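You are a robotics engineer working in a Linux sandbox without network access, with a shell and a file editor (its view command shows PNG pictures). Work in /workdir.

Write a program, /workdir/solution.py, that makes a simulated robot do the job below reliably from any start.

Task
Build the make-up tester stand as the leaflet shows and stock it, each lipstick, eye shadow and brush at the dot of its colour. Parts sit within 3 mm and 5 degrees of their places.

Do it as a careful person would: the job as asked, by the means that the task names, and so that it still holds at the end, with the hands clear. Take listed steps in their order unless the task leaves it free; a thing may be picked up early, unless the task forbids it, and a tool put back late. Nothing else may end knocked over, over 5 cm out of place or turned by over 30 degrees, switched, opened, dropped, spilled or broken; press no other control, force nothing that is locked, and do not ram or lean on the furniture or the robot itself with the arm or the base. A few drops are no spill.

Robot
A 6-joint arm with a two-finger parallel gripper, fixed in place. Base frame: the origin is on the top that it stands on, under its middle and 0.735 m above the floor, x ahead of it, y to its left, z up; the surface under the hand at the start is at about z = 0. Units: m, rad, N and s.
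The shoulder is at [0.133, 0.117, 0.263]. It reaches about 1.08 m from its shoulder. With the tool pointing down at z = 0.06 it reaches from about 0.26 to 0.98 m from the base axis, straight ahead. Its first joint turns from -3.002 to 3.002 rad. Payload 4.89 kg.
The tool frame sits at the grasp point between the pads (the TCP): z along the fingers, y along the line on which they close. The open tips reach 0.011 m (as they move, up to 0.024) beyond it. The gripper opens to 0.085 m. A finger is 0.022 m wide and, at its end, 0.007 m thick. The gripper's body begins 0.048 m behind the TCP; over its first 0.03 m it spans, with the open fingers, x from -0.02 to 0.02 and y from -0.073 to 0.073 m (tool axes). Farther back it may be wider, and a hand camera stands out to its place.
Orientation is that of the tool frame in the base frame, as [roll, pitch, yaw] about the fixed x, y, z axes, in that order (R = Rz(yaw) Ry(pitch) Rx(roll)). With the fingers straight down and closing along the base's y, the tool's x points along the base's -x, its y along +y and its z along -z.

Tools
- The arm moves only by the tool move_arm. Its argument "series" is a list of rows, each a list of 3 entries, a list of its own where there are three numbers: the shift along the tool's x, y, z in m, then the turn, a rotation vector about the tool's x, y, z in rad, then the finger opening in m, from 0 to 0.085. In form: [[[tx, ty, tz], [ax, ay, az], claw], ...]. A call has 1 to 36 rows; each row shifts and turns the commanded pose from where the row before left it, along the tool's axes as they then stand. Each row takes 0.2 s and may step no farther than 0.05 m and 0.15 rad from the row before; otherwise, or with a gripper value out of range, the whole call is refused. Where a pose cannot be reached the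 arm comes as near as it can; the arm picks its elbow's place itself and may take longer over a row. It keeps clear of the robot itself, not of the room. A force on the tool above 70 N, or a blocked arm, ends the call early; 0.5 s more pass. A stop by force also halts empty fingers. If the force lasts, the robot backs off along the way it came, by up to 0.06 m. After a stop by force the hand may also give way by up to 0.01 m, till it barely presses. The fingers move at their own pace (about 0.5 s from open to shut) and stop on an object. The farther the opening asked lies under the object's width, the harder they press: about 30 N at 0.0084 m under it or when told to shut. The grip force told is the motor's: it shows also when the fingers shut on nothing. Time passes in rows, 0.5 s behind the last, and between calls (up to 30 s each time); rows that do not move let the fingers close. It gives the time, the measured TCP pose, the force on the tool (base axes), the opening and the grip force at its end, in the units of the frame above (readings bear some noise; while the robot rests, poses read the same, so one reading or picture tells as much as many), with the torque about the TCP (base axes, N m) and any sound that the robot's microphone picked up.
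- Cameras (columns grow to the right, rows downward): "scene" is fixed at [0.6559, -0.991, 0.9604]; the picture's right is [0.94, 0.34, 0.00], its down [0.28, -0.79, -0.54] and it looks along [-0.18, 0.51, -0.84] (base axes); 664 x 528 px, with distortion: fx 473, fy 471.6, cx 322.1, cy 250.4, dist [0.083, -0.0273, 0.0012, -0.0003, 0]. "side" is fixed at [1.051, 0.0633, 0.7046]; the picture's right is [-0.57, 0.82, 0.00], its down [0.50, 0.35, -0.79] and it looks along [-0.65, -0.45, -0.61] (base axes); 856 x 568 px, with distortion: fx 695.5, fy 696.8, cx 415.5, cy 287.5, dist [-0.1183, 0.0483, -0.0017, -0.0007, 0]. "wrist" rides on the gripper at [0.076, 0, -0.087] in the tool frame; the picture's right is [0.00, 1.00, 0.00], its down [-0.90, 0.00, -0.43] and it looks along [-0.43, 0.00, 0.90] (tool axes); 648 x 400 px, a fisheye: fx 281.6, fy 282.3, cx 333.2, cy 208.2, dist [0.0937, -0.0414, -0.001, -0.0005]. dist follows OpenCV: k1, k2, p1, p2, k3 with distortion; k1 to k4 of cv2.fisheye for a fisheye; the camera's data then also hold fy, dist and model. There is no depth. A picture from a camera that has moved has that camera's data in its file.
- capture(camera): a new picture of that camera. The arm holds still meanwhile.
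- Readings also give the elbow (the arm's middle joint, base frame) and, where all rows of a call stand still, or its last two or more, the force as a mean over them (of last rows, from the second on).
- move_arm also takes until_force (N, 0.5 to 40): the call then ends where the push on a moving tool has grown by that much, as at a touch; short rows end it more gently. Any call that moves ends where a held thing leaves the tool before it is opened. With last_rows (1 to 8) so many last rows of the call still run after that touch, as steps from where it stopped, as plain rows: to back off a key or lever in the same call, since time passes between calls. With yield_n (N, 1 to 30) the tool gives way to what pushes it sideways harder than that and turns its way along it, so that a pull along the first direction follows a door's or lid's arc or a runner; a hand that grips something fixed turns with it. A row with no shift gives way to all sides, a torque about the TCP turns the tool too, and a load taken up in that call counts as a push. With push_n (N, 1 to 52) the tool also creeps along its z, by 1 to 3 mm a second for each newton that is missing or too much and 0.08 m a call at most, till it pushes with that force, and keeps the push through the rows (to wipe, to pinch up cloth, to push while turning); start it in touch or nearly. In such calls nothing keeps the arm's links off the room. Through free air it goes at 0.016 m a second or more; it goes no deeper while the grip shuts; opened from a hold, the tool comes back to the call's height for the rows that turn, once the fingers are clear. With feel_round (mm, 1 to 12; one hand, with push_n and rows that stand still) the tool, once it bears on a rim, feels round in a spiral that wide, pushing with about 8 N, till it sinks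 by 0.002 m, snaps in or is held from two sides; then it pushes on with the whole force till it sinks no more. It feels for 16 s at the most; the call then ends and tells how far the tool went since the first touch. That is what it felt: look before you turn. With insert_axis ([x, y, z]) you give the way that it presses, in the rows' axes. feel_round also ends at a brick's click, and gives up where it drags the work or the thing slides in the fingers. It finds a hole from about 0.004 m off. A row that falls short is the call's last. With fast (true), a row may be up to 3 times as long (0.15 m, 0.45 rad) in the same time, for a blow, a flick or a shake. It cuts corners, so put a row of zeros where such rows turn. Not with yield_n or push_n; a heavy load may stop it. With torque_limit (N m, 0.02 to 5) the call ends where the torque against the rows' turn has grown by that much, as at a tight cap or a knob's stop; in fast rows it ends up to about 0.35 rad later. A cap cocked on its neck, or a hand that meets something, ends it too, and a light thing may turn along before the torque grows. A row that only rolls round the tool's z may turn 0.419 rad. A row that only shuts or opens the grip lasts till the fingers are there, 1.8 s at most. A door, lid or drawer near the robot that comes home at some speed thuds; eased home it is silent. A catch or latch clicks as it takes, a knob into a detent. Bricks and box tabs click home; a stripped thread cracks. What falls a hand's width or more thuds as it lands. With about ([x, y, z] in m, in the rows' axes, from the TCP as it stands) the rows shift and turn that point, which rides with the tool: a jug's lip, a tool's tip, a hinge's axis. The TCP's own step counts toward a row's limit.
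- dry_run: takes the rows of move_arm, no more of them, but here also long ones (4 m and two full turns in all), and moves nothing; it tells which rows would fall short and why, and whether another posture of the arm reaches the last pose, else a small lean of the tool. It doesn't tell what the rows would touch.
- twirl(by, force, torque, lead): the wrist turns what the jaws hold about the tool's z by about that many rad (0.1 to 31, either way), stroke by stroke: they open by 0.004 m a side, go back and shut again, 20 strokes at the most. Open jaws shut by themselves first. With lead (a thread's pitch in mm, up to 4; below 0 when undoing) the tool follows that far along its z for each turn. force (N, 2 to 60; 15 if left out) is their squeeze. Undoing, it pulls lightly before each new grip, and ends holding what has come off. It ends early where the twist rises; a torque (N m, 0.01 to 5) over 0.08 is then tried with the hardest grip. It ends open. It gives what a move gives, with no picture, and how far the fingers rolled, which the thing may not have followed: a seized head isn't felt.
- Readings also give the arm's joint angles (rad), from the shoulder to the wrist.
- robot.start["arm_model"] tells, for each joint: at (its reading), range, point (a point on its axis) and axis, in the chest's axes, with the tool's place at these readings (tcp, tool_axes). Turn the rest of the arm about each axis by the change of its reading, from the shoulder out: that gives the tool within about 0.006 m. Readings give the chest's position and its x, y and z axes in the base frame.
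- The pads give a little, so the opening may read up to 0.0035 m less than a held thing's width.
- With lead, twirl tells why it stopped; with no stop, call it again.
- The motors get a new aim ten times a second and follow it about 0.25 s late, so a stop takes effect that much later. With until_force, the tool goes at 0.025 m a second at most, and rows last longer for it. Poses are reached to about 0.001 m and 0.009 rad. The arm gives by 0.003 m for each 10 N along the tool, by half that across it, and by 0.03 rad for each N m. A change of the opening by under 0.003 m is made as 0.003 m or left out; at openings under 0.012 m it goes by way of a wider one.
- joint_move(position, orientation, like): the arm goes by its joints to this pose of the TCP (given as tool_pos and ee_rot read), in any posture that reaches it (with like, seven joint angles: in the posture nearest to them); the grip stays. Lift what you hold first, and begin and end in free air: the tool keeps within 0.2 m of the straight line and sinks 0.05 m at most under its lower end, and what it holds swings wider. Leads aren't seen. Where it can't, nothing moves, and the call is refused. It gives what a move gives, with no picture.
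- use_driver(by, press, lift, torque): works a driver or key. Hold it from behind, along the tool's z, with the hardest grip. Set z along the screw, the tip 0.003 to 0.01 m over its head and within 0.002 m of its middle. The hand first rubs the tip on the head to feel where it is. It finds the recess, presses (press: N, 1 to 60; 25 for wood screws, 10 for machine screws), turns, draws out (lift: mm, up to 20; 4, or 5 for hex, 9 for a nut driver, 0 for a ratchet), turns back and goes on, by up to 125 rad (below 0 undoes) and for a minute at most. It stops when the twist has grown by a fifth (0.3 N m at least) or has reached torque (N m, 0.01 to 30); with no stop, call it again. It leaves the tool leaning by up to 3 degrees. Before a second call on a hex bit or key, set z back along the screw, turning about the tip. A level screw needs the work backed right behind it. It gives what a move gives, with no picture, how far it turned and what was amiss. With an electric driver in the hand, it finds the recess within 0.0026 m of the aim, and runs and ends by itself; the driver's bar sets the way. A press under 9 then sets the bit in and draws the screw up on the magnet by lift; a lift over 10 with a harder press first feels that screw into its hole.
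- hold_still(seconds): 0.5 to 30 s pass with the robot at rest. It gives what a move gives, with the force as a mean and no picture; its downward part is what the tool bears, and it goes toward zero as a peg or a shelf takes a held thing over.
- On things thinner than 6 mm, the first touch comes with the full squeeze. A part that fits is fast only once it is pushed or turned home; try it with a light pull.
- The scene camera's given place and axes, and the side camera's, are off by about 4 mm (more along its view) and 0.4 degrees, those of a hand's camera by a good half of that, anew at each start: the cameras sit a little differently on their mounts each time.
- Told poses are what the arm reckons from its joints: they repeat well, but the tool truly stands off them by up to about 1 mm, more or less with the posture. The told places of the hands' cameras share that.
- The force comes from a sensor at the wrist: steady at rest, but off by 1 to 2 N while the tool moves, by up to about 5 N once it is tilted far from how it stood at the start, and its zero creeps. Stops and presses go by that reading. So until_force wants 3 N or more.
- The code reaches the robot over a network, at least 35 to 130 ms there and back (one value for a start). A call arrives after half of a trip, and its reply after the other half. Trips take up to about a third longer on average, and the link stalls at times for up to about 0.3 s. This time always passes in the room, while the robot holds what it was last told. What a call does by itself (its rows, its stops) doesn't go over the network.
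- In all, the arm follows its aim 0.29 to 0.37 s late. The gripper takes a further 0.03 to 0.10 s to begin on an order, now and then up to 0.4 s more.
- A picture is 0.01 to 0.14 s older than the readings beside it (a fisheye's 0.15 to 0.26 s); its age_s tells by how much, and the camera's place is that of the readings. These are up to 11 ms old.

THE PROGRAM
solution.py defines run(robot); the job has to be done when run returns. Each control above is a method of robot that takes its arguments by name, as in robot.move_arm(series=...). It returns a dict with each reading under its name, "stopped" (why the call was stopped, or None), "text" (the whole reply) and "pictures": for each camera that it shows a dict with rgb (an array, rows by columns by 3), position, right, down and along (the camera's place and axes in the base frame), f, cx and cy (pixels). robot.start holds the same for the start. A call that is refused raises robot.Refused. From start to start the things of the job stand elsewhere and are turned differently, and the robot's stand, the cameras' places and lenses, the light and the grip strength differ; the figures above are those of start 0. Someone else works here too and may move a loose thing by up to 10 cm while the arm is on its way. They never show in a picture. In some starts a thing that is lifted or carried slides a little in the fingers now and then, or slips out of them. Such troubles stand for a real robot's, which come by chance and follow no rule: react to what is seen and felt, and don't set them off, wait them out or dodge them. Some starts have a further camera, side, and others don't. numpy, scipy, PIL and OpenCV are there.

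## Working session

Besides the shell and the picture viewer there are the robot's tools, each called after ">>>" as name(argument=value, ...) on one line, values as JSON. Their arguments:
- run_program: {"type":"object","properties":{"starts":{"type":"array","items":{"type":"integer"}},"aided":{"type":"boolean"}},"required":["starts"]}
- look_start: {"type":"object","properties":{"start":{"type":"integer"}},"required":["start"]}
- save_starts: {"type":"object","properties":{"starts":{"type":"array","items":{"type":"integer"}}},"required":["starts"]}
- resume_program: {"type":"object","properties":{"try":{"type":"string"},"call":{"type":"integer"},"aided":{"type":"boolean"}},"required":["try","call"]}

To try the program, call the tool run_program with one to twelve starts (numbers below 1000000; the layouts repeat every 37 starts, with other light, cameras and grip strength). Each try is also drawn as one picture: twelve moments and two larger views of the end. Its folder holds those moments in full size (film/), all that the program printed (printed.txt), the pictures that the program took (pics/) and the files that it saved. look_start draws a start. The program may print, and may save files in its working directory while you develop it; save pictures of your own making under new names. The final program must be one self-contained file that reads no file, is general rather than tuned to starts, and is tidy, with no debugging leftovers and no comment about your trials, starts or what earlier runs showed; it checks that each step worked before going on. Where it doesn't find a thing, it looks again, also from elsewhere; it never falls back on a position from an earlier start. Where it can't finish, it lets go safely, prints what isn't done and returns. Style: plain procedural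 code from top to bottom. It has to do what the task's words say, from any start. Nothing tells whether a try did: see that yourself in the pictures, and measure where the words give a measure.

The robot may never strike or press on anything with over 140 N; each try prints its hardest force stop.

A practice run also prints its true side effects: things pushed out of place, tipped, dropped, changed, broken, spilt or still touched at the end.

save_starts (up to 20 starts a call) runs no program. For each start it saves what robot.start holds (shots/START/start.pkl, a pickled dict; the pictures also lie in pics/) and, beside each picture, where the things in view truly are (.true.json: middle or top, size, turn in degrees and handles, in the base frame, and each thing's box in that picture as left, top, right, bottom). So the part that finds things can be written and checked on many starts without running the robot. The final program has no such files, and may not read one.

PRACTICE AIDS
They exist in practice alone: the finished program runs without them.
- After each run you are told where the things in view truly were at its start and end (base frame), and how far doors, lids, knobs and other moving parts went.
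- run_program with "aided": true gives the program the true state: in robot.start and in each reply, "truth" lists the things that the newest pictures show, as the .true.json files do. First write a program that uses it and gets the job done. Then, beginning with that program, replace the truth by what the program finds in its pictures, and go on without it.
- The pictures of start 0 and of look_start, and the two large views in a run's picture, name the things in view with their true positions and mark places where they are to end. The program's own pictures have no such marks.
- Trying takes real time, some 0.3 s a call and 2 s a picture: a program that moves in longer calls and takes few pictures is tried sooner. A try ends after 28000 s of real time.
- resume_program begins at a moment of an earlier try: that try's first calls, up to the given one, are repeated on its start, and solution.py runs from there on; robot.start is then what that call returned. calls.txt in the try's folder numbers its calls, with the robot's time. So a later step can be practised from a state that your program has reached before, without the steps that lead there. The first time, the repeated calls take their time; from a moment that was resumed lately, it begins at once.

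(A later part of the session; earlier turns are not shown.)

```bash
cd /workdir; cat src/d_camera.py src/e_arm.py src/f_find.py
```

```text
# ------------------------------------------------------------------ pictures

def evened(colours):
    """Colours on a scale on which the grain is about the same in the dark and in the light."""
    return 16 * np.sqrt(colours + 8)


def slopes_of(image):
    """For each pixel, the products of the colours' slopes along its row and its column."""
    across, down = (cv2.Sobel(evened(image), -1, i, 1 - i, scale=1 / 8) for i in (1, 0))
    return np.stack([(across ** 2).sum(2), (across * down).sum(2), (down ** 2).sum(2)], 2)


def squares(ways):
    """The factors that turn the products of slopes into the squared slope along a direction."""
    return np.stack([ways[..., 0] ** 2, 2 * ways[..., 0] * ways[..., 1], ways[..., 1] ** 2], -1)


def make_view(picture, mount=np.eye(4), hand=NOTHING, load=NOTHING):
    """A picture with its camera, and the blocks of the hand and its load that stand before it.

    The mount is the hand camera's measured offset from its told place.
    """
    told = pose_of(picture["position"], np.array([picture["right"], picture["down"], picture["along"]]).T)
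    image = cv2.GaussianBlur(np.asarray(picture["rgb"], np.float32), (0, 0), 0.6)
    view = SimpleNamespace(image=image, tones=tones(image), slopes=slopes_of(image), maps={},
                           told=told, pose=told @ mount, hand=hand, load=load,
                           focal=np.array([picture["f"], picture.get("fy", picture["f"])]),
                           middle=np.array([picture["cx"], picture["cy"]]),
                           dist=np.array(picture.get("dist", np.zeros(5)), float),
                           fisheye=picture.get("model") == "fisheye", clear=np.zeros(image.shape[:2], np.float32))
    view.clear[2:-2, 2:-2] = 1
    for b in np.vstack([hand, load]):
        pixels = project(view, block_points([b], 0.01))
        pixels = pixels[pixels[:, 0] > -999]
        if len(pixels) > 2:
            cv2.fillConvexPoly(view.clear, cv2.convexHull(np.int32(pixels)), 0)
    return view


def project(view, points):
    """Pixels of points; those outside the lens's field come out far off the picture."""
    x, y, z = np.moveaxis((points - view.pose[:3, 3]) @ view.pose[:3, :3], -1, 0)
    k, radius = view.dist, np.maximum(np.hypot(x, y), 1e-12)
    angle = np.arctan2(radius, z)
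    if view.fisheye:
        a = angle ** 2
        scale = angle * (1 + a * (k[0] + a * (k[1] + a * (k[2] + a * k[3])))) / radius
        flat = np.stack([x * scale, y * scale], -1)
    else:
        x, y = x / np.maximum(z, 1e-6), y / np.maximum(z, 1e-6)
        a = np.minimum(x * x + y * y, 4)
        scale = 1 + a * (k[0] + a * (k[1] + a * k[4]))
        flat = np.stack([x * scale + 2 * k[2] * x * y + k[3] * (a + 2 * x * x),
                         y * scale + 2 * k[3] * x * y + k[2] * (a + 2 * y * y)], -1)
    return np.where(angle[..., None] < (1.04 if view.fisheye else 0.8), flat * view.focal + view.middle, -1000.0)


def sample(image, pixels):
    flat = pixels.reshape(-1, 2).astype(np.float32)
    padded = np.vstack([flat, np.zeros((1024 - len(flat) % 1024, 2), np.float32)]).reshape(-1, 1024, 2)
    values = cv2.remap(image, padded, None, cv2.INTER_LINEAR, borderMode=cv2.BORDER_REPLICATE)
    return values.reshape((-1,) + image.shape[2:])[:len(flat)].reshape(pixels.shape[:-1] + image.shape[2:])


def in_picture(view, pixels, border=3):
    high, wide = view.image.shape[:2]
    return ((pixels > border) & (pixels < (wide - 1 - border, high - 1 - border))).all(-1)


def in_sight(view, points, screens):
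    """Which points the view shows, with the hand, its load and some blocks in the way."""
    screens = np.vstack([screens, view.hand, view.load])
    return in_picture(view, project(view, points)) & ~hidden_by(screens, points, view.pose[:3, 3], 0.0008)


# ------------------------------------------------------------------ fitting a shape to the edges in pictures

def outline(shape, eye):
    """The shape's edge points and their directions that face an eye given in its own frame."""
    places, ways = shape.edges[:, :3], shape.edges[:, 3:6]
    sight = unit(eye - places)
    facing = np.maximum((sight * shape.edges[:, 6:9]).sum(1), (sight * shape.edges[:, 9:]).sum(1)) > 0.06
    places, ways = [places[facing]], [ways[facing]]
    distance, bearing = np.hypot(eye[0], eye[1]), np.arctan2(eye[1], eye[0])
    for stretch in shape.profile:
        for (z0, r0), (z1, r1) in zip(stretch, stretch[1:]):
            count = max(1, int(np.hypot(z1 - z0, r1 - r0) / 1.5))
            share = (np.arange(count) + 0.5) / count
            z, r = (z0 + share * (z1 - z0)) * MM, (r0 + share * (r1 - r0)) * MM
            graze = (r + (r1 - r0) / (z1 - z0) * (eye[2] - z)) / max(distance, 1e-6)
            z, r, graze = (v[np.abs(graze) < 0.98] for v in (z, r, graze))
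            for side in (-1, 1):
                a = bearing + side * np.arccos(graze)
                places.append(np.stack([r * np.cos(a), r * np.sin(a), z], 1))
                normal = np.stack([np.cos(a), np.sin(a), 0 * a - (r1 - r0) / (z1 - z0)], 1)
                ways.append(unit(np.cross(normal, eye - places[-1])))
    for height, radius, half in shape.balls:
        stretch = np.array([radius, radius, half])
        towards = (eye - Z * height) / stretch
        first = unit(np.cross(towards, (0.01, 0.001, 1)))
        axes, near = np.array([first, np.cross(unit(towards), first), Z]), 1 / (towards @ towards)
        ring = circle(28) @ axes * np.sqrt(max(0, 1 - near)) + towards * near
        places.append(ring[ring[:, 2] > -0.3] * stretch + Z * height)
        ways.append(unit(np.cross(towards, ring[ring[:, 2] > -0.3]) * stretch))
    places, ways = np.vstack(places), np.vstack(ways)
    free = ~hidden_by(shape.opaque, places + unit(eye - places) * 0.002, eye, -0.0012)
    return places[free], ways[free]


def edge_points(view, shape, pose, screens, most=10 ** 4):
    """For each edge point in sight: its place, its pixel, and the edge's direction and normal in the picture."""
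    places, ways = outline(shape, carried(inverse(pose), view.pose[:3, 3]))
    places, ways = (values[::len(places) // most + 1] for values in (places, ways))
    seen = in_sight(view, carried(pose, places), screens)
    places, ways = places[seen], ways[seen]
    pixels = project(view, carried(pose, places))
    along = unit(project(view, carried(pose, places + ways * 1e-4)) - pixels)
    return places, pixels, along, along[:, ::-1] * (1, -1)


def contrast_along(profiles):
    contrast = length(profiles[:, 3:] - profiles[:, :-3])
    return (contrast[:, 1:] + contrast[:, :-1]) / 2


def match_edges(view, shape, pose, screens, reach):
    """The picture's edge that lies next to each edge point of the shape, with a weight."""
    places, pixels, along, normals = edge_points(view, shape, pose, screens)
    steps = np.arange(-2 * reach - 3, 2 * reach + 4) / 2
    across = pixels[:, None] + steps[:, None] * normals[:, None]
    colours = sum(sample(view.image, across + s * along[:, None]) for s in (-0.8, 0, 0.8)) / 3
    contrast, steps, rows = contrast_along(evened(colours)), steps[3:-3], np.arange(len(places))
    peaks = contrast[:, 1:-1] * (contrast[:, 1:-1] >= contrast[:, :-2]) * (contrast[:, 1:-1] > contrast[:, 2:])
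    best = (np.minimum(peaks, 40 + 0.2 * peaks) * np.exp(-0.5 * (steps / (0.7 * reach)) ** 2)).argmax(1)
    weights = np.clip((peaks[rows, best] - 4) / 16, 0, 1)
    # On the evened scale an edge seems shifted towards its dark side, so its place is taken on a steeper scale.
    contrast = contrast_along((colours + 8) ** 1.5)
    best = (contrast[:, 1:-1] * (np.abs(steps - steps[best, None]) < 0.6)).argmax(1)
    left, middle, right = (contrast[rows, best + i] for i in range(3))
    offset = steps[best] + np.clip(0.25 * (right - left) / np.maximum(2 * middle - left - right, 1e-6), -0.4, 0.4)
    return SimpleNamespace(view=view, places=places, normals=normals, weights=weights,
                           pixels=pixels + normals * offset[:, None])


def edge_errors(match, pose):
    return ((project(match.view, carried(pose, match.places)) - match.pixels) * match.normals).sum(1)


def nudged(pose, change, axes, pivot):
    """A pose after a shift and a turn, both in the given axes, the turn about a point of the part."""
    spin, centre = turn(axes @ change[3:]), carried(pose, pivot)
    return pose_of(centre + spin @ (pose[:3, 3] - centre) + axes @ change[:3], spin @ pose[:3, :3])


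def best_nearby(views, shape, guess, screens, pivot, lever, span=0.008):
    """Among the poses near a guess, shifted over the table and turned on it, the one whose edges show best."""
    ticks = np.linspace(-span, span, 15)
    turns = np.unique(np.clip(ticks[::2], -0.15 * lever, 0.15 * lever))
    changes = np.stack(np.meshgrid(ticks, ticks, turns), -1).reshape(-1, 3)
    votes, count = np.zeros(len(changes)), 20
    for view in views:
        places, pixels, along, normals = edge_points(view, shape, guess, screens, 120)
        points = carried(guess, places)
        ways = X, Y, np.cross(Z, points - carried(guess, pivot)) / max(lever, 1e-6)
        slopes = np.array([(project(view, points + way * 1e-4) - pixels) / 1e-4 for way in ways])
        shown = sample(view.slopes, pixels + np.tensordot(changes, slopes, 1))
        energy = np.einsum("cpk,pk->cp", shown, np.float32(squares(normals) - 0.5 * squares(along)))
        contrast = 1.5 * np.sqrt(np.maximum(energy, 0))
        votes, count = votes + np.minimum(contrast, 25 + 0.15 * contrast).sum(1), count + len(places)
    dx, dy, turned = changes[(votes * (1 - 0.02 * length(changes) / span)).argmax()]
    return votes.max() / count, nudged(guess, np.array([dx, dy, 0, 0, 0, turned / max(lever, 1e-6)]), np.eye(3), pivot)


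def fit_shape(views, shape, guess, freedom, screens=NOTHING, axes=np.eye(3), pivot=np.zeros(3), reaches=(6, 4, 3, 2, 2)):
    """The pose near a guess at which a shape's edges lie on those of the pictures.

    The freedom says how far the pose may be off in each of its six ways. The result holds the pose, the count
    of the edge points that found their edge, their share of those in sight, and their share of all (the support).
    """
    freedom, change = np.array(freedom, float), np.zeros(6)
    for reach in reaches:
        matches = [match_edges(v, shape, nudged(guess, change * freedom, axes, pivot), screens, reach) for v in views]
        weights = np.concatenate([[]] + [m.weights for m in matches])
        if len(weights) < 8:
            return SimpleNamespace(pose=guess, count=0.0, share=0.0, support=0.0)

        def errors(c):
            pose = nudged(guess, c * freedom, axes, pivot)
            return np.concatenate([edge_errors(m, pose) for m in matches])

        slopes = np.stack([(errors(change + 1e-3 * e) - errors(change)) / 1e-3 for e in np.eye(6)], 1)
        for _ in range(4):
            error = errors(change)
            trust = weights / (1 + (error / (0.22 * reach)) ** 2) ** 2
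            stiffness = slopes.T @ (slopes * trust[:, None]) + np.eye(6)
            change = change - np.linalg.solve(stiffness, slopes.T @ (trust * error) + change)
    found = (np.abs(errors(change)) < 0.8) * np.minimum(1, 2 * weights)
    pose = nudged(guess, change * freedom, axes, pivot)
    whole = sum(len(outline(shape, carried(inverse(pose), view.pose[:3, 3]))[0]) for view in views)
    return SimpleNamespace(pose=pose, count=found.sum(), share=found.mean(), support=found.sum() / whole)


# ------------------------------------------------------------------ the arm

SHOULDER = np.array([0.06, 0.0, 0.263])
UPPER_ARM, FOREARM, SIDE_STEP, WRIST_STEP, HAND_LENGTH = 0.425, 0.392, 0.134, 0.1, 0.242
JOINT_LOW = np.array([-2.95, -1.63, 0.15, -1.13, 0.25, -3.03])
JOINT_HIGH = np.array([2.95, 1.93, 2.85, 4.74, 2.9, 3.03])
JOINT_SPARE = np.array([0.1, 0.1, 0.07, 0.1, 0.1, 0.17])
OPEN, SQUEEZE = 0.085, 0.009
DOWN = np.diag([-1.0, 1, -1])


def joints_at(pose):
    """The six joint angles that put the tool at a pose with the elbow up, or None if it is out of reach."""
    wrist = pose[:3, 3] - HAND_LENGTH * pose[:3, 2] - SHOULDER
    span = np.hypot(wrist[0], wrist[1])
    if span < SIDE_STEP + 0.04:
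        return None
    swing = np.arctan2(wrist[1], wrist[0]) - np.arcsin(SIDE_STEP / span)
    local = turn(-Z * swing)
    (ax, _, az), (wx, _, wz), (ahead, _, up) = local @ pose[:3, 0], local @ pose[:3, 2], local @ wrist
    pitch, lean = np.arctan2(-wx, -wz), np.arcsin(np.clip(local[1] @ pose[:3, 2], -1, 1))
    ahead, up = ahead - WRIST_STEP * np.cos(pitch), up + WRIST_STEP * np.sin(pitch)
    bend = (ahead ** 2 + up ** 2 - UPPER_ARM ** 2 - FOREARM ** 2) / (2 * UPPER_ARM * FOREARM)
    if abs(bend) > 1:
        return None
    elbow = np.arccos(bend)
    lift = np.arctan2(ahead, up) - np.arctan2(FOREARM * np.sin(elbow), UPPER_ARM + FOREARM * bend)
    zero = np.array([-np.cos(pitch), 0, np.sin(pitch)])
    roll = np.arctan2(local @ pose[:3, 0] @ np.cross(local @ pose[:3, 2], zero), ax * zero[0] + az * zero[2])
    joints = np.array([swing, lift, elbow, lift + elbow - pitch, np.pi / 2 - lean, roll])
    return joints if (joints > JOINT_LOW).all() and (joints < JOINT_HIGH).all() else None


def within_easy_reach(pose):
    joints = joints_at(pose)
    return joints is not None and (np.minimum(joints - JOINT_LOW - 0.08, JOINT_HIGH - joints) > JOINT_SPARE).all()


def arm_at(joints):
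    """The poses of upper arm, forearm, wrist and tool at these joint angles."""
    swing, lift, elbow, flex, lean, roll = joints
    upper = pose_of(SHOULDER, turn(Z * swing) @ turn(Y * lift))
    fore = upper @ pose_of(Z * UPPER_ARM, turn(Y * elbow))
    wrist = fore @ pose_of(Z * FOREARM + Y * SIDE_STEP, turn(-Y * flex))
    axes = turn(X * (np.pi / 2 - lean)) @ DOWN @ turn(Z * roll)
    return upper, fore, wrist, wrist @ pose_of(X * WRIST_STEP + HAND_LENGTH * axes[:, 2], axes)


def hand_pose(reading):
    return pose_of(reading["tool_pos"], Rotation.from_euler("xyz", reading["ee_rot"]).as_matrix())


def between(a, b, share):
    spin = turn(share * turn_of(b[:3, :3] @ a[:3, :3].T))
    return pose_of(a[:3, 3] + share * (b[:3, 3] - a[:3, 3]), spin @ a[:3, :3])


def apart(a, b):
    """Distance and angle between two poses."""
    return length(a[:3, 3] - b[:3, 3]), length(turn_of(a[:3, :3].T @ b[:3, :3]))


def line(a, b, step):
    """The poses after a on the straight way to b."""
    distance, angle = apart(a, b)
    count = max(1, int(np.ceil(distance / step)), int(np.ceil(angle / 0.13)))
    return [between(a, b, (i + 1) / count) for i in range(count)]


def note_reading(job, reading):
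    job.reading, job.hand = reading, hand_pose(reading)


def move(job, poses=(), gap=None, step=0.04, rest=2, **options):
    """Lead the tool from where it is in straight lines through some poses; returns why it stopped early, or None."""
    job.gap = job.gap if gap is None else float(np.clip(gap, 0, OPEN))
    stations = [job.hand]
    for pose in poses:
        stations += line(stations[-1], pose, step) if max(apart(stations[-1], pose)) > 2e-4 else []
    stations += stations[-1:] * rest
    steps = [inverse(a) @ b for a, b in zip(stations, stations[1:])]
    rows = [[np.round(s[:3, 3], 7).tolist(), np.round(turn_of(s[:3, :3]), 7).tolist(), job.gap] for s in steps]
    for first in range(0, len(rows), 36):
        note_reading(job, job.robot.move_arm(series=rows[first:first + 36], **options))
        if job.reading["stopped"]:
            break
    return job.reading["stopped"]


def holds(job):
    """Whether something keeps the fingers apart."""
    return job.reading["finger_gap"] > job.gap + 0.0015 and "left the tool" not in (job.reading["stopped"] or "")


def load_blocks(job):
    return NOTHING if job.load is None else placed(job.hold, job.load.shape.blocks)


def snapshot(job):
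    """A picture of the hand camera. Its place is reckoned from the tool's, so that both have the same error."""
    picture = job.robot.capture(camera="wrist")["pictures"]["wrist"]
    hand, load = (placed(job.hand, blocks) for blocks in (hand_blocks(job.reading["finger_gap"])[:-3], load_blocks(job)))
    return make_view({**picture, "position": carried(job.hand, job.camera[:3, 3])}, job.mount, hand, load)


# ------------------------------------------------------------------ finding things by their colours

def tones(colours):
    """Redness, blueness and brightness on a logarithmic scale."""
    red, green, blue = np.moveaxis(np.log(np.asarray(colours, np.float32) + 25), -1, 0)
    return np.stack([red - green, blue - (red + green) / 2, (red + green + blue) / 3], -1)


def colour_match(seen, colour):
    """How well tones agree with a colour, from 0 to 1. Glare and shade make it paler or darker, seldom another hue."""
    wanted = tones(colour)
    strength = length(wanted[:2])
    way = wanted[:2] / max(strength, 1e-6)
    off = seen - wanted
    paler, other, darker = off[..., :2] @ way, off[..., :2] @ (way[1], -way[0]), off[..., 2]
    grain = 0.05 + 5 / np.exp(wanted[2])
    return np.exp(-0.5 * ((paler / (grain + 0.3 * strength)) ** 2 + (other / (grain + 0.1 * strength)) ** 2
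                          + (darker / (0.7 - 0.12 * (wanted[2] - 1.5))) ** 2)).astype(np.float32)


def colour_map(view, look):
    """How well each pixel has a colour, less how well its wide surroundings have it too."""
    key, size = (look.colour, look.width), (int(5 * look.width * view.focal[0] / max(view.pose[2, 3], 0.15)) | 1,) * 2
    if key not in view.maps and look.colour is DARK_LINE:
        light = view.tones[..., 2]
        view.maps[key] = np.clip((cv2.blur(light, size) - cv2.erode(light, np.ones((3, 3)))) / 0.3, 0, 1)
    elif key not in view.maps:
        match = colour_match(view.tones, look.colour)
        view.maps[key] = match - cv2.blur(match, size) if look.width < 0.1 else 0.5 * match
    return view.maps[key]


def colour_score(views, looks, poses):
    """The mean colour match of a thing's spots at each of many poses."""
    total, count = 0, 0
    for look in looks:
        points = np.einsum("nij,pj->npi", poses[:, :3, :3], look.points) + poses[:, None, :3, 3]
        for view in views:
            pixels = project(view, points)
            seen = sample(view.clear, pixels)
            total, count = total + (sample(colour_map(view, look), pixels) * seen).sum(1), count + seen.sum(1)
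    return total / (count + 0.15 * sum(len(look.points) for look in looks))


def laid_out(places, rest, anchor):
    """Poses of a resting thing from rows of x, y, z and yaw; x and y are those of its anchor point."""
    poses = np.tile(np.eye(4), (len(places), 1, 1))
    poses[:, :3, :3] = Rotation.from_rotvec(places[:, 3:] * Z).as_matrix()
    poses[:, :3, 3] = places[:, :3]
    return poses @ shifted(rest, -carried(rest, anchor) * (1, 1, 0))


def spread_best(scores, places, spacing, count):
    """The indices of the best scores, no two of them at nearly the same place."""
    chosen, scores = [], scores.copy()
    while len(chosen) < count and scores.max() > 0:
        chosen.append(scores.argmax())
        scores[length(places - places[chosen[-1]]) < spacing] = 0
    return np.array(chosen, int)


def candidates(views, thing, rest, middle, radius, screens, decks=NOTHING, count=4):
    """The likeliest poses of a thing at rest near a place, on the table or on a deck, with their colour scores."""
    found, step = [], max(0.003, thing.looks[0].width / (5 if thing.period else 8))
    span = np.arange(-radius, radius, step)
    grid = np.stack(np.meshgrid(span + middle[0], span + middle[1], [0.002], [0.0]), -1).reshape(-1, 4)
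    for deck in decks:
        grid[length(nearest_in(deck, grid[:, :3]) - grid[:, :3]) < 1e-6, 2] = deck[2] + deck[14]
    lever = np.ptp(thing.points @ rest[:3, :3].T, axis=0)[:2].max() / 2
    period = thing.period if rest[2, 2] > 0.5 else 2 * np.pi
    yaws = np.arange(0, period, max(0.05, step / lever)) if period else np.zeros(1)
    for look in thing.looks[:4] if thing.seat is None else thing.looks[:1]:
        anchor = look.points[0]
        points = grid[:, :3] + Z * carried(rest, anchor)[2]
        pixels = [project(view, points) for view in views]
        seen = [sample(view.clear, p) for view, p in zip(views, pixels)]
        shown = [sample(colour_map(view, look), p) if period else colour_match(sample(view.tones, p), look.colour)
                 for view, p in zip(views, pixels)]
        scores = (np.array(shown) * seen).sum(0) / (sum(seen) + 0.3)
        good = np.flatnonzero(scores > 0.08)
        good = good[sum(in_sight(view, points[good], screens) * 1 for view in views) >= len(views) / 2]
        if not len(good):
            continue
        if period:
            good = good[spread_best(scores[good], grid[good], 2 * step, 12 if thing.seat is None else 90)]
        places = (grid[good, None] + yaws[:, None] * (0, 0, 0, 1)).reshape(-1, 4)
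        poses = laid_out(places, rest, anchor)
        for place in places[spread_best(colour_score(views, thing.looks, poses), poses[:, :3, 3], 0.015, count)]:
            steps = np.stack(np.meshgrid(*[[0, -1, 1]] * 2, [0], [0, -1, 1] if period else [0]), -1).reshape(-1, 4)
            for size in (2, 2, 1, 1, 1, 0.5, 0.5, 0.25):
                tried = place + steps * size * step / (1, 1, 1, lever)
                scores = colour_score(views, thing.looks, laid_out(tried, rest, anchor))
                place = tried[scores.argmax()]
            found.append((scores.max(), laid_out(place[None], rest, anchor)[0]))
    if not found:
        return []
    scores, poses = map(np.array, zip(*found))
    return [(scores[i], poses[i]) for i in spread_best(scores, poses[:, :3, 3], 0.012, count)]


def painted(thing):
    return [look for look in thing.looks if look.colour is not DARK_LINE]


def tones_shown(views, thing, pose, screens):
    """For each of a thing's colours, the tones of those of its spots that are in sight at a pose."""
    shown = []
    for look in painted(thing):
        points, found = carried(pose, look.points), [np.empty((0, 3))]
        for view in views:
            seen = in_sight(view, points, screens)
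            for own in placed(pose, thing.shape.opaque):
                seen &= (length(nearest_in(own, points) - points) < 1e-4) | ~hidden_by(own, points, view.pose[:3, 3])
            found.append(sample(view.tones, project(view, points[seen])))
        shown.append(np.vstack(found))
    return shown


def colour_proof(views, thing, pose, screens):
    """How well the worst of a thing's colours shows at a pose."""
    pairs = zip(tones_shown(views, thing, pose, screens), painted(thing))
    return min([(colour_match(seen, look.colour).sum() + 0.5) / (len(seen) + 0.5) for seen, look in pairs], default=0.3)


def plate_candidates(views, thing, middle, radius, screens, count=4):
    """The likeliest poses of an upright plate with no colour of its own: where all views agree on its upper edge."""
    (long, _, high), step = np.ptp(thing.points, axis=0), 0.0012
    span = np.arange(-radius, radius, step)
    grid = np.stack(np.meshgrid(span + middle[0], span + middle[1], [high + 0.003]), -1)[:, :, 0]
    slopes = []
    for view in views:
        pixels = project(view, grid)
        slopes.append((slopes_of(cv2.GaussianBlur(sample(view.image, pixels), (0, 0), 0.8)),
                       cv2.erode(sample(view.clear, pixels), np.ones((7, 7)))))
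    best, yaws, half = np.zeros(grid.shape[:2]), np.zeros(grid.shape[:2]), int(long / step / 2)
    for yaw in np.arange(0, np.pi, 0.025):
        c, s = np.cos(yaw), np.sin(yaw)
        factors = np.float32(squares(np.array([-s, c])) - 4 * squares(np.array([c, s])))
        edges = [cv2.dilate(np.sqrt(np.clip(m @ factors / 16, 0, 1)), np.ones((3, 3))) * seen + 0.7 * (1 - seen)
                 for m, seen in slopes]
        agreed = np.prod(edges, 0) * (sum(seen for _, seen in slopes) > 1.5)
        ruler, end = np.zeros((2 * half + 1,) * 2, np.float32), np.int32(np.round([c * half, s * half]))
        cv2.line(ruler, half - end, half + end, 1)
        score = cv2.filter2D(agreed, -1, ruler / ruler.sum(), borderType=cv2.BORDER_CONSTANT)
        yaws[score > best], best = yaw, np.maximum(best, score)
    best, yaws, grid = best.ravel(), yaws.ravel(), grid.reshape(-1, 3)
    return [(best[i], upright(*grid[i, :2], 0.003, yaws[i])) for i in spread_best(best, grid, 0.008, count)]
```

```bash
cd /workdir; cat src/g_plan.py src/h_look.py
```

```text
# ------------------------------------------------------------------ keeping clear

ACROSS, AHEAD = pose_of(axes=turn(-X * np.pi / 2)), pose_of(axes=turn(Y * np.pi / 2))
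TABLE = block(4000, 4000, (-100, 0))
ROBOT_STAND = np.array([block((-125, 155), (-215, 135), (50, 104)), rod(220, (0, 60)),
                        block((-110, -40), (-200, -130), (100, 1200), 35)])
ROBOT_COLUMN = placed(upright(*SHOULDER[:2], 0), [rod(155, (100, 335))])
ARM_LINKS = [np.vstack([placed(ACROSS, [rod(126, (40, 220))]), block(104, (86, 190), (0, 425), 52)]),
             np.vstack([placed(ACROSS, [rod(126, (-60, 205))]), rod(96, (0, 392))]),
             np.vstack([placed(ACROSS, [rod(92, (-190, 0))]), placed(AHEAD, [rod(92, (-60, 100))])])]


def arm_blocks(postures):
    """For each row of joint angles: the shoulder's housing, upper arm, elbow, forearm and the wrist's two housings."""
    frames = np.array([arm_at(joints) for joints in postures])
    return np.concatenate([placed(frames[:, i], links) for i, links in enumerate(ARM_LINKS)], 1)


def standing(job, but=()):
    """The things whose places are known, without the one in the hand."""
    return [t for t in job.things if t.pose is not None and t is not job.load and not any(t is b for b in but)]


def blocks_of(things):
    return np.vstack([NOTHING] + [placed(thing.pose, thing.shape.blocks) for thing in things])


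def obstacles(job, but=()):
    return np.vstack([TABLE, ROBOT_STAND, blocks_of(standing(job, but))] + [part.holder for part in job.parts])


def room(poses, gap, world, load=NOTHING):
    """The clearance of arm, hand and load (blocks in the tool's frame) at each pose; -1 where it is out of reach."""
    joints = [joints_at(pose) for pose in poses]
    reached = [i for i, angles in enumerate(joints) if angles is not None]
    result = np.full(len(poses), -1.0)
    if reached:
        hands = placed([poses[i] for i in reached], np.vstack([hand_blocks(gap), load]))
        arms = arm_blocks([joints[i] for i in reached])
        ends = np.concatenate([hands, arms[:, 5:]], 1)
        result[reached] = np.min([clearance(hands, world), clearance(arms, world, 0.04) - 0.01,
                                  clearance(ends, arms[:, :2], 0.04) - 0.01, clearance(ends, ROBOT_COLUMN)], 0)
    return result


# ------------------------------------------------------------------ ways through the room

def raised(pose, rise):
    """A pose this much higher, moved towards or away from the robot as far as the arm needs."""
    out = unit((pose[:3, 3] - SHOULDER) * (1, 1, 0))
    choices = (shifted(pose, Z * rise + out * d) for d in (0, -0.015, 0.015, -0.03, 0.03, -0.06, 0.06, -0.1))
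    return next((choice for choice in choices if within_easy_reach(choice)), None) if rise else pose


def lowest(job, pose):
    """The height of the lowest point of the fingers and their load."""
    return bottom_of(placed(pose, np.vstack([hand_blocks(job.gap)[:2], load_blocks(job)])))


def swept(a, b):
    """The poses from a to b with all joints turning evenly."""
    first, last = joints_at(a), joints_at(b)
    count = int(max(np.abs((last - first) * (1, 1, 1, 0.5, 0.5, 0.5)).max() / 0.06, apart(a, b)[0] / 0.035)) + 1
    return [arm_at(first + (last - first) * i / count)[3] for i in range(count + 1)]


def is_clear(way, gap, world, load, margin):
    """Whether the straight lines through some poses keep a margin; where it is tight they are tried in small steps."""
    free = room(way, gap, world, load)
    if free.min() <= margin:
        return False
    steps = []
    for a, b, least in zip(way, way[1:], np.minimum(free[:-1], free[1:])):
        stride = np.dot(apart(a, b), (1, 0.15))
        count = int(stride / max(0.004, 2 * (least - margin))) + 1
        steps += [between(a, b, i / count) for i in range(1, count)]
    return not steps or room(steps, gap, world, load).min() > margin


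def ways_up(job, pose, height, world, load):
    """The clear ways from a pose to where the fingers and their load are this high, the most direct ones first."""
    out, back = unit((pose[:3, 3] - SHOULDER) * (1, 1, 0)), -pose[:3, 2]
    free, side = room([pose], job.gap, world, load)[0], np.cross(Z, out)
    asides = [0 * Z, 0.03 * back, 0.03 * out, 0.06 * back, 0.06 * out] + [d * side for d in (0.04, -0.04, 0.15, -0.15)]
    for least, aside, spread in product(sorted({min(m, free - 0.001) for m in (0.006, 0.002)})[::-1], asides, (0, 0.08)):
        corner = shifted(pose, aside)
        top = raised(shifted(corner, out * spread), max(1e-4, height - lowest(job, corner)))
        if top is not None and room([top], job.gap, world, load)[0] > 0.005:
            way = [pose] + line(pose, corner, 0.02) + line(corner, top, 0.02)
            if free == -1 or is_clear(way, job.gap, world, load, least):
                yield [corner, top]


def route(job, start, goal):
    """A clear way between two poses: straight if they are close, else up, across and down. None if there is none."""
    world, load = obstacles(job), load_blocks(job)
    ends = room([start, goal], job.gap, world, load)
    if ends[1] < 0:
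        return None
    if ends[0] > 0 and length(start[:2, 3] - goal[:2, 3]) < 0.09 and apart(start, goal)[1] < 0.6:
        if is_clear(swept(start, goal), job.gap, world, load, np.clip(0.7 * ends.min(), 0.003, 0.015)):
            return swept(start, goal)[1:]
    slid = np.vstack([load, placed(pose_of(Z * 0.022), load)])
    heights = (0.16 if job.load is None else 0.095) + np.array([0, 0.03, 0.06, 0.1, 0.15, 0.21])
    demands = (1, 0.012, slid), (1, 0.006, slid), (3, 0.006, load), (4, 0.001, load)
    for (count, margin, carried_blocks), height in product(demands, heights):
        ups, downs = (list(islice(ways_up(job, end, height, world, load), count)) for end in (start, goal))
        for up, down in product(ups, downs):
            across = swept(up[1], down[1])
            if is_clear(across, job.gap, world, carried_blocks, margin):
                return up + across + [down[0], goal]
    return None


def travel(job, goal):
    """Take the hand to a pose by a clear way; says whether it got there."""
    for _ in range(2):
        way = route(job, job.hand, goal) if job.load is None or holds(job) else None
        if way is None or move(job, way, rest=5):
            return False
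        distance, angle = apart(job.hand, goal)
        if distance < 0.004 and angle < 0.03:
            return True
    return False


def effort(a, b):
    """A measure of the joints' work between two poses."""
    first, last = joints_at(a), joints_at(b)
    return 0 if first is None else np.abs((last - first) * (1, 1, 1, 0.5, 0.5, 0.5)).max()


def view_from_above(job, point, distance, others=(), heading=None, side=Z):
    """A new picture of a point from about this distance and side, from elsewhere than the other views; or None."""
    sight, poses, costs = turn(-Y * 0.2)[:, 2], [], []
    for lean in np.vstack([0 * Z, circle(6) * 0.3, circle(6) * 0.6, circle(10) * 0.9]):
        for yaw in np.arange(12) * np.pi / 6:
            axes = turn(lean) @ turn(Z * yaw) @ DOWN
            eye = point - distance * axes @ sight
            pose = pose_of(eye - axes @ job.camera[:3, 3], axes)
            spread = min([angle_between(eye - point, view.pose[:3, 3] - point) for view in others], default=1)
            if spread > 0.33 and lowest(job, pose) > 0.3 * distance and within_easy_reach(pose):
                poses.append(pose)
                costs.append(effort(job.hand, pose) + 3 * angle_between(eye - point, side) + length(lean)
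                             + (0 if heading is None else 2 * abs(wrapped(yaw_of(pose) - heading))))
    free = room(poses, job.gap, obstacles(job), load_blocks(job))
    for i in [i for i in np.argsort(costs) if free[i] > 0.016][:5]:
        if travel(job, poses[i]):
            return snapshot(job)
    return None


def views_of(job, point, distance, count=2):
    views = []
    for _ in range(count):
        view = view_from_above(job, np.asarray(point, float), distance, views)
        views += [view] * (view is not None)
    return views


# ------------------------------------------------------------------ knowing where things are

def middle_of(thing, pose=None):
    return carried(thing.pose if pose is None else pose, thing.points.mean(0))


def is_upright(pose):
    return pose[2, 2] > 0.95


def screens_for(job, thing):
    """What may hide a thing's edges."""
    return obstacles(job, [thing] + thing.members)[1:]


def along_row(job, pose):
    """A post's pose turned along the row of holders that it shares with the brushes; None if it is not in that row."""
    ways = np.array([(part.pose - pose)[:3, 3] * (1, 1, 0) for part in loose_parts(job, pose[:3, 3], 0.23)
                     if part.kind == "brush" and is_upright(part.pose)])
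    if len(ways) < 2 or not is_upright(pose):
        return None
    way = unit(ways[length(ways).argmax()])
    if length(np.cross(ways, way)).max() > 0.004:
        return None
    return upright(*pose[:3, 3], yaw_of(pose) + wrapped(np.arctan2(way[1], way[0]) - yaw_of(pose), np.pi))


def measure(job, views, thing, guess):
    """Fit a thing at rest to the pictures, near a rough guess."""
    screens, pivot = screens_for(job, thing), thing.points.mean(0)
    lever = np.ptp(carried(guess, thing.points), axis=0)[:2].max() / 2 * (thing.period > 0 or not is_upright(guess))
    if thing.kind == "post" and along_row(job, guess) is not None:
        guess, lever = along_row(job, guess), 0
    yaws = np.arange(-5, 5) * np.pi / 10 if thing.kind == "post" and 0 < lever < 0.02 else [0]
    starts = [nudged(guess, np.r_[np.zeros(5), yaw], np.eye(3), pivot) for yaw in yaws]
    guess = max((best_nearby(views, thing.shape, start, screens, pivot, lever) for start in starts),
                key=lambda option: option[0])[1]
    lean = 0.04 if thing.lost else 0.015 if thing.kind in HOLDERS or not is_upright(guess) else 0.003
    rise, lean = (0.005, 0.012) if thing.seat is None else (0.003, lean) if len(views) > 1 else (2e-5, 2e-4)
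    freedom = [0.008, 0.008, rise, lean, lean, 0.08 if lever else 1e-4]
    return fit_shape(views, thing.shape, guess, freedom, screens, pivot=pivot, reaches=(4, 3, 2, 2))


def overlaps(job, thing, pose):
    others = blocks_of([] if thing.members else standing(job, [thing]))
    return clearance(placed([pose], thing.shape.blocks), others)[0] < -0.005


def settle(job, thing, pose):
    """Note where a thing is. The base takes along what is built on it; a tall part off the base has a holder."""
    if thing.period == np.pi and thing.last is not None and pose[:3, 0] @ thing.last[:3, 0] < -0.7:
        pose = pose @ upright(0, 0, 0, np.pi) if pose[:3, 2] @ thing.last[:3, 2] > 0.7 else pose
    if thing is job.base:
        pose = upright(*pose[:2, 3], 0, yaw_of(pose))
        for part in [part for part in job.parts if part.done]:
            part.pose = pose @ inverse(thing.last) @ part.pose
    if thing.kind in HOLDERS and is_upright(pose) and not (thing.done or thing.lost):
        thing.holder = placed(pose, HOLDERS[thing.kind])
    thing.pose = thing.last = pose


def guesses(job, views, thing, middle, radius, fallen):
    """The poses near a place at which the pictures may show a thing, with their scores."""
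    screens = screens_for(job, thing)
    if not thing.looks:
        return plate_candidates(views, thing, middle, radius, screens) if len(views) > 1 and not fallen else []
    if thing.lost:
        rests, decks = thing.rests * (not fallen), blocks_of([job.base])
    else:
        rests, decks = thing.rests[1:] if fallen else thing.rests[:1], NOTHING
    return [guess for rest in rests for guess in candidates(views, thing, rest, middle, radius, screens, decks)]


def twins(a, b):
    """Whether two things differ in their colours at most."""
    return a is b or a.kind == b.kind != "brush"


def sort_by_colour(things):
    """Deal out the places of the lipsticks, and those of the eye shadows, so that the colours agree best in all."""
    for kind in ("lipstick", "shadow"):
        group = [thing for thing in things if thing.kind == kind]
        found = [(thing.pose, thing.shades) for thing in group if thing.pose is not None]
        if found:
            costs = [[np.nansum(((shades - tones([look.colour for look in painted(thing)])) * (1, 1, 0.4)) ** 2)
                      for thing in group] for _, shades in found]
            note("costs", kind, np.array(costs))
            for thing in group:
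                thing.pose = None
            for i, j in zip(*linear_sum_assignment(costs)):
                group[j].pose, group[j].shades = found[i]
                group[j].last = group[j].pose


def is_sunken(thing, pose):
    return thing.seat is not None and bottom_of(placed(pose, thing.shape.blocks)) < -0.0035


def is_convincing(thing, fit, proof):
    """Whether edges and colours show a thing well enough. That a part lies fallen takes more, unless it was lost."""
    if thing.seat is None:
        return fit.support > 0.25 and fit.share > 0.34 and proof > 0.4 * (0.7 - fit.share)
    share = 0.44 if is_upright(fit.pose) else 0.5 if thing.lost else 0.62
    return fit.support > 0.25 and fit.share > share and proof > 0.25 and not is_sunken(thing, fit.pose)


def find_things(job, views, things, middle, radius):
    """Look for some things near a place, first upright and then fallen; those that are found get their poses."""
    missing = [thing for thing in things if thing.pose is None]
    for fallen in (False, True) if views else ():
        sightings = []
        for thing in [thing for thing in missing if thing.pose is None]:
            screens = screens_for(job, thing)
            for score, guess in guesses(job, views, thing, middle, radius, fallen):
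                if score > 0.12 and not overlaps(job, thing, guess):
                    fit = measure(job, views, thing, guess)
                    proof = colour_proof(views, thing, fit.pose, screens)
                    note("sight", thing.name, middle_of(thing, fit.pose), fit.pose[2, 2], score, proof, fit.share, fit.support)
                    if is_convincing(thing, fit, proof):
                        sightings.append((fit.support * fit.share * proof, thing, fit.pose))
        for _, seen, pose in sorted(sightings, key=lambda sighting: -sighting[0]):
            thing = next((t for t in [seen] + missing if t.pose is None and twins(t, seen)), None)
            if thing is not None and not overlaps(job, thing, pose):
                settle(job, thing, pose)
                shown = tones_shown(views, thing, pose, screens_for(job, thing))
                thing.shades = np.array([np.median(t, 0) if len(t) else np.full(3, np.nan) for t in shown])
    sort_by_colour(missing)


def find_again(job, views, thing, radius):
    """Look for a thing near where it was; says whether it was found. If not, it keeps its former pose."""
    former, thing.pose = thing.pose, None
    find_things(job, views, [thing], middle_of(thing, former), radius)
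    found = thing.pose is not None
    thing.pose = thing.pose if found else former
    return found


def confirm(job, views, thing):
    """Measure a thing where it should be; says whether the pictures show it there."""
    fit = measure(job, views, thing, thing.pose)
    proof = colour_proof(views, thing, fit.pose, screens_for(job, thing))
    note("confirm", thing.name, (fit.pose - thing.pose)[:3, 3] * 1000, proof, fit.share, fit.support)
    if fit.share + 0.25 * proof < 0.45 or fit.support < 0.08 or proof < 0.05 or is_sunken(thing, fit.pose):
        return False
    settle(job, thing, fit.pose)
    return True


def find_right_side(job, bar):
    """Look at a bar from its sides, and turn its pose about its length until its holes are where they show."""
    views, centre, ground = [], bar.shape.blocks[0, :3], bottom_of(blocks_of([bar]))
    for normal in [way for way in np.vstack([bar.pose[:3, 1:3].T, -bar.pose[:3, 1:3].T]) if way[2] > -0.5]:
        view = view_from_above(job, middle_of(bar), 0.24, side=normal + 0.8 * Z)
        views += [view] * (view is not None)
    poses = [nudged(bar.pose, np.r_[0, 0, 0, bar.pose[:3, 0] * i * np.pi / 2], np.eye(3), centre) for i in range(4)]
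    fits = [measure(job, views, bar, shifted(pose, Z * (ground - bottom_of(placed(pose, bar.shape.blocks)))))
            for pose in poses]
    for f in fits:
        note("side", f.pose[2, :3], f.count, f.share, f.count * f.share)
    settle(job, bar, max(fits, key=lambda fit: fit.count * fit.share).pose)


def loose_parts(job, place, radius):
    return [part for part in standing(job, [job.base, job.leaflet])
            if not part.done and length((middle_of(part) - place)[:2]) < radius]


def look_over(job, place):
    """Look afresh at all the parts that stand round a place, and for those that are missing."""
    views = views_of(job, place, 0.34, 3)
    doubted = [part for part in loose_parts(job, place, 0.22) if not confirm(job, views, part)]
    for part in doubted:
        part.pose = None
    find_things(job, views, job.parts, place, 0.24)
    for part in doubted:
        part.pose = part.last if part.pose is None else part.pose


def check_neighbours(job, views, part):
    """Look for those loose parts near a part that no longer show where they were."""
    for other in [other for other in loose_parts(job, middle_of(part), 0.2) if other is not part]:
        if colour_proof(views, other, other.pose, screens_for(job, other)) < 0.15:
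            if measure(job, views, other, other.pose).share < 0.45:
                note("neighbour", other.name, find_again(job, views, other, 0.13))


def fixed_views(job):
    """A picture from each fixed camera that this start has."""
    names = [name for name in job.robot.start["pictures"] if name != "wrist"]
    return [make_view(job.robot.capture(camera=name)["pictures"][name]) for name in names]


def hints(job, parts):
    """Where the fixed cameras may show some parts: rows of a part, a place and a weight."""
    arm = np.vstack([arm_blocks([np.delete(job.reading["joint angles"], 2)])[0], placed(job.hand, hand_blocks(job.gap))])
    rows = []
    for view, part in product(fixed_views(job), [part for part in parts if part.looks]):
        screens = np.vstack([arm, screens_for(job, part)])
        for rest in part.rests[:2]:
            for score, pose in candidates([view], part, rest, (0.4, 0), 0.95, screens, count=2):
                place = middle_of(part, pose)
                weight = score * np.exp(-(length(place - job.base.pose[:3, 3]) / 0.7) ** 4)
                rows += [(part, place * (1, 1, 0), weight)] * bool(weight > 0.15 and not overlaps(job, part, pose))
    return rows


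def find_from_afar(job, thing):
    """Find a large thing with the fixed cameras; failing that, again with the hand elsewhere and with its camera."""
    for attempt in range(5):
        if attempt:
            goal = raised(job.hand, max(0, 0.4 - job.hand[2, 3]))
            if goal is not None and not move(job, [goal]) and attempt > 1:
                travel(job, upright(*SHOULDER[:2], 0, (0.5, -0.9, -0.5)[attempt - 2]) @ inverse(upright(*SHOULDER[:2], 0)) @ goal)
        for view in fixed_views(job) + [snapshot(job)] * (attempt > 0):
            find_things(job, [view], [thing], (0.4, 0), 0.95)
            if thing.pose is not None:
                return
    raise RuntimeError(f"the {thing.name} was not found")


def calibrate(job):
    """Measure how the hand camera sits on its mount, from views of the base with the hand turned both ways."""
    base, matches, heading = job.base, [], None
    stations = [(0, -0.05, 0.30), (0, 0.05, 0.21), (np.pi, 0.05, 0.21), (np.pi, -0.05, 0.30)]
    for _ in range(12):
        spin, along, distance = stations[len(matches)]
        if not matches:
            swing = np.arctan2(base.pose[1, 3], base.pose[0, 3])
            heading = swing + np.pi / 2
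        view = view_from_above(job, carried(base.pose, X * along), distance, heading=heading + spin)
        last, base.pose = base.pose, None
        find_things(job, [view] * (view is not None), [base], last[:3, 3], 0.2)
        if base.pose is None:
            find_from_afar(job, base)
            matches = []
        elif matches and apart(last, base.pose)[0] > 0.02:
            matches = []
        else:
            seen = measure(job, [view], base, base.pose).pose
            matches.append(match_edges(view, base.shape, seen, NOTHING, 2))
        if len(matches) == len(stations):
            break
    else:
        raise RuntimeError("the hand camera could not be measured")

    def errors(x):
        for match in matches:
            match.view.pose = match.view.told @ pose_of(x[:3], turn(x[3:6]))
        pose = upright(x[6], x[7], 0, x[8])
        return np.concatenate([edge_errors(m, pose) * np.sqrt(m.weights) for m in matches] + [x[:3] / 0.006, x[3:6] / 0.012])

    first = np.r_[np.zeros(6), base.pose[:2, 3], yaw_of(base.pose)]
    x = least_squares(errors, least_squares(errors, first, x_scale=0.001).x, loss="cauchy", f_scale=0.4, x_scale=0.001).x
    job.mount = pose_of(x[:3], turn(x[3:6]))
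    settle(job, base, upright(x[6], x[7], 0, x[8]))
    note("mount", x[:3] * 1000, np.degrees(x[3:6]), np.median(np.abs(errors(x))), np.percentile(np.abs(errors(x)), 90))


def likeliest_place(rows, visited):
    """The middle of the weightiest cluster of hints that have not been visited, or None."""
    rows = [row for row in rows if row[0].pose is None and all(length(row[1] - place) > 0.13 for place in visited)]
    if not rows:
        return None
    places, weights = np.array([row[1] for row in rows]), np.array([row[2] for row in rows]) ** 3
    near = length(places[:, None] - places) < 0.2
    cluster = near[(near @ weights).argmax()]
    return weights[cluster] @ places[cluster] / weights[cluster].sum()


def survey(job, parts):
    """Find some parts with the hand camera: where the fixed cameras hint at them, and then all round the base."""
    for patience in (4, 14):
        missing, visited, middle = [part for part in parts if part.pose is None], [], job.base.pose[:3, 3]
        rows = hints(job, missing) if missing else []
        rows += [(part, middle_of(part, part.last) * (1, 1, 0), 2) for part in missing if part.last is not None]
        rows += [(part, middle + way, 0.01 / length(way)) for part in missing
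                 for way in np.vstack([circle(6) * 0.25, circle(10) * 0.48])]
        while len(visited) < patience and likeliest_place(rows, visited) is not None:
            visited.append(likeliest_place(rows, visited))
            note("visit", visited[-1])
            look_over(job, visited[-1])
        for part in parts:
            part.lost |= part.pose is None
    sort_by_colour(parts)
```

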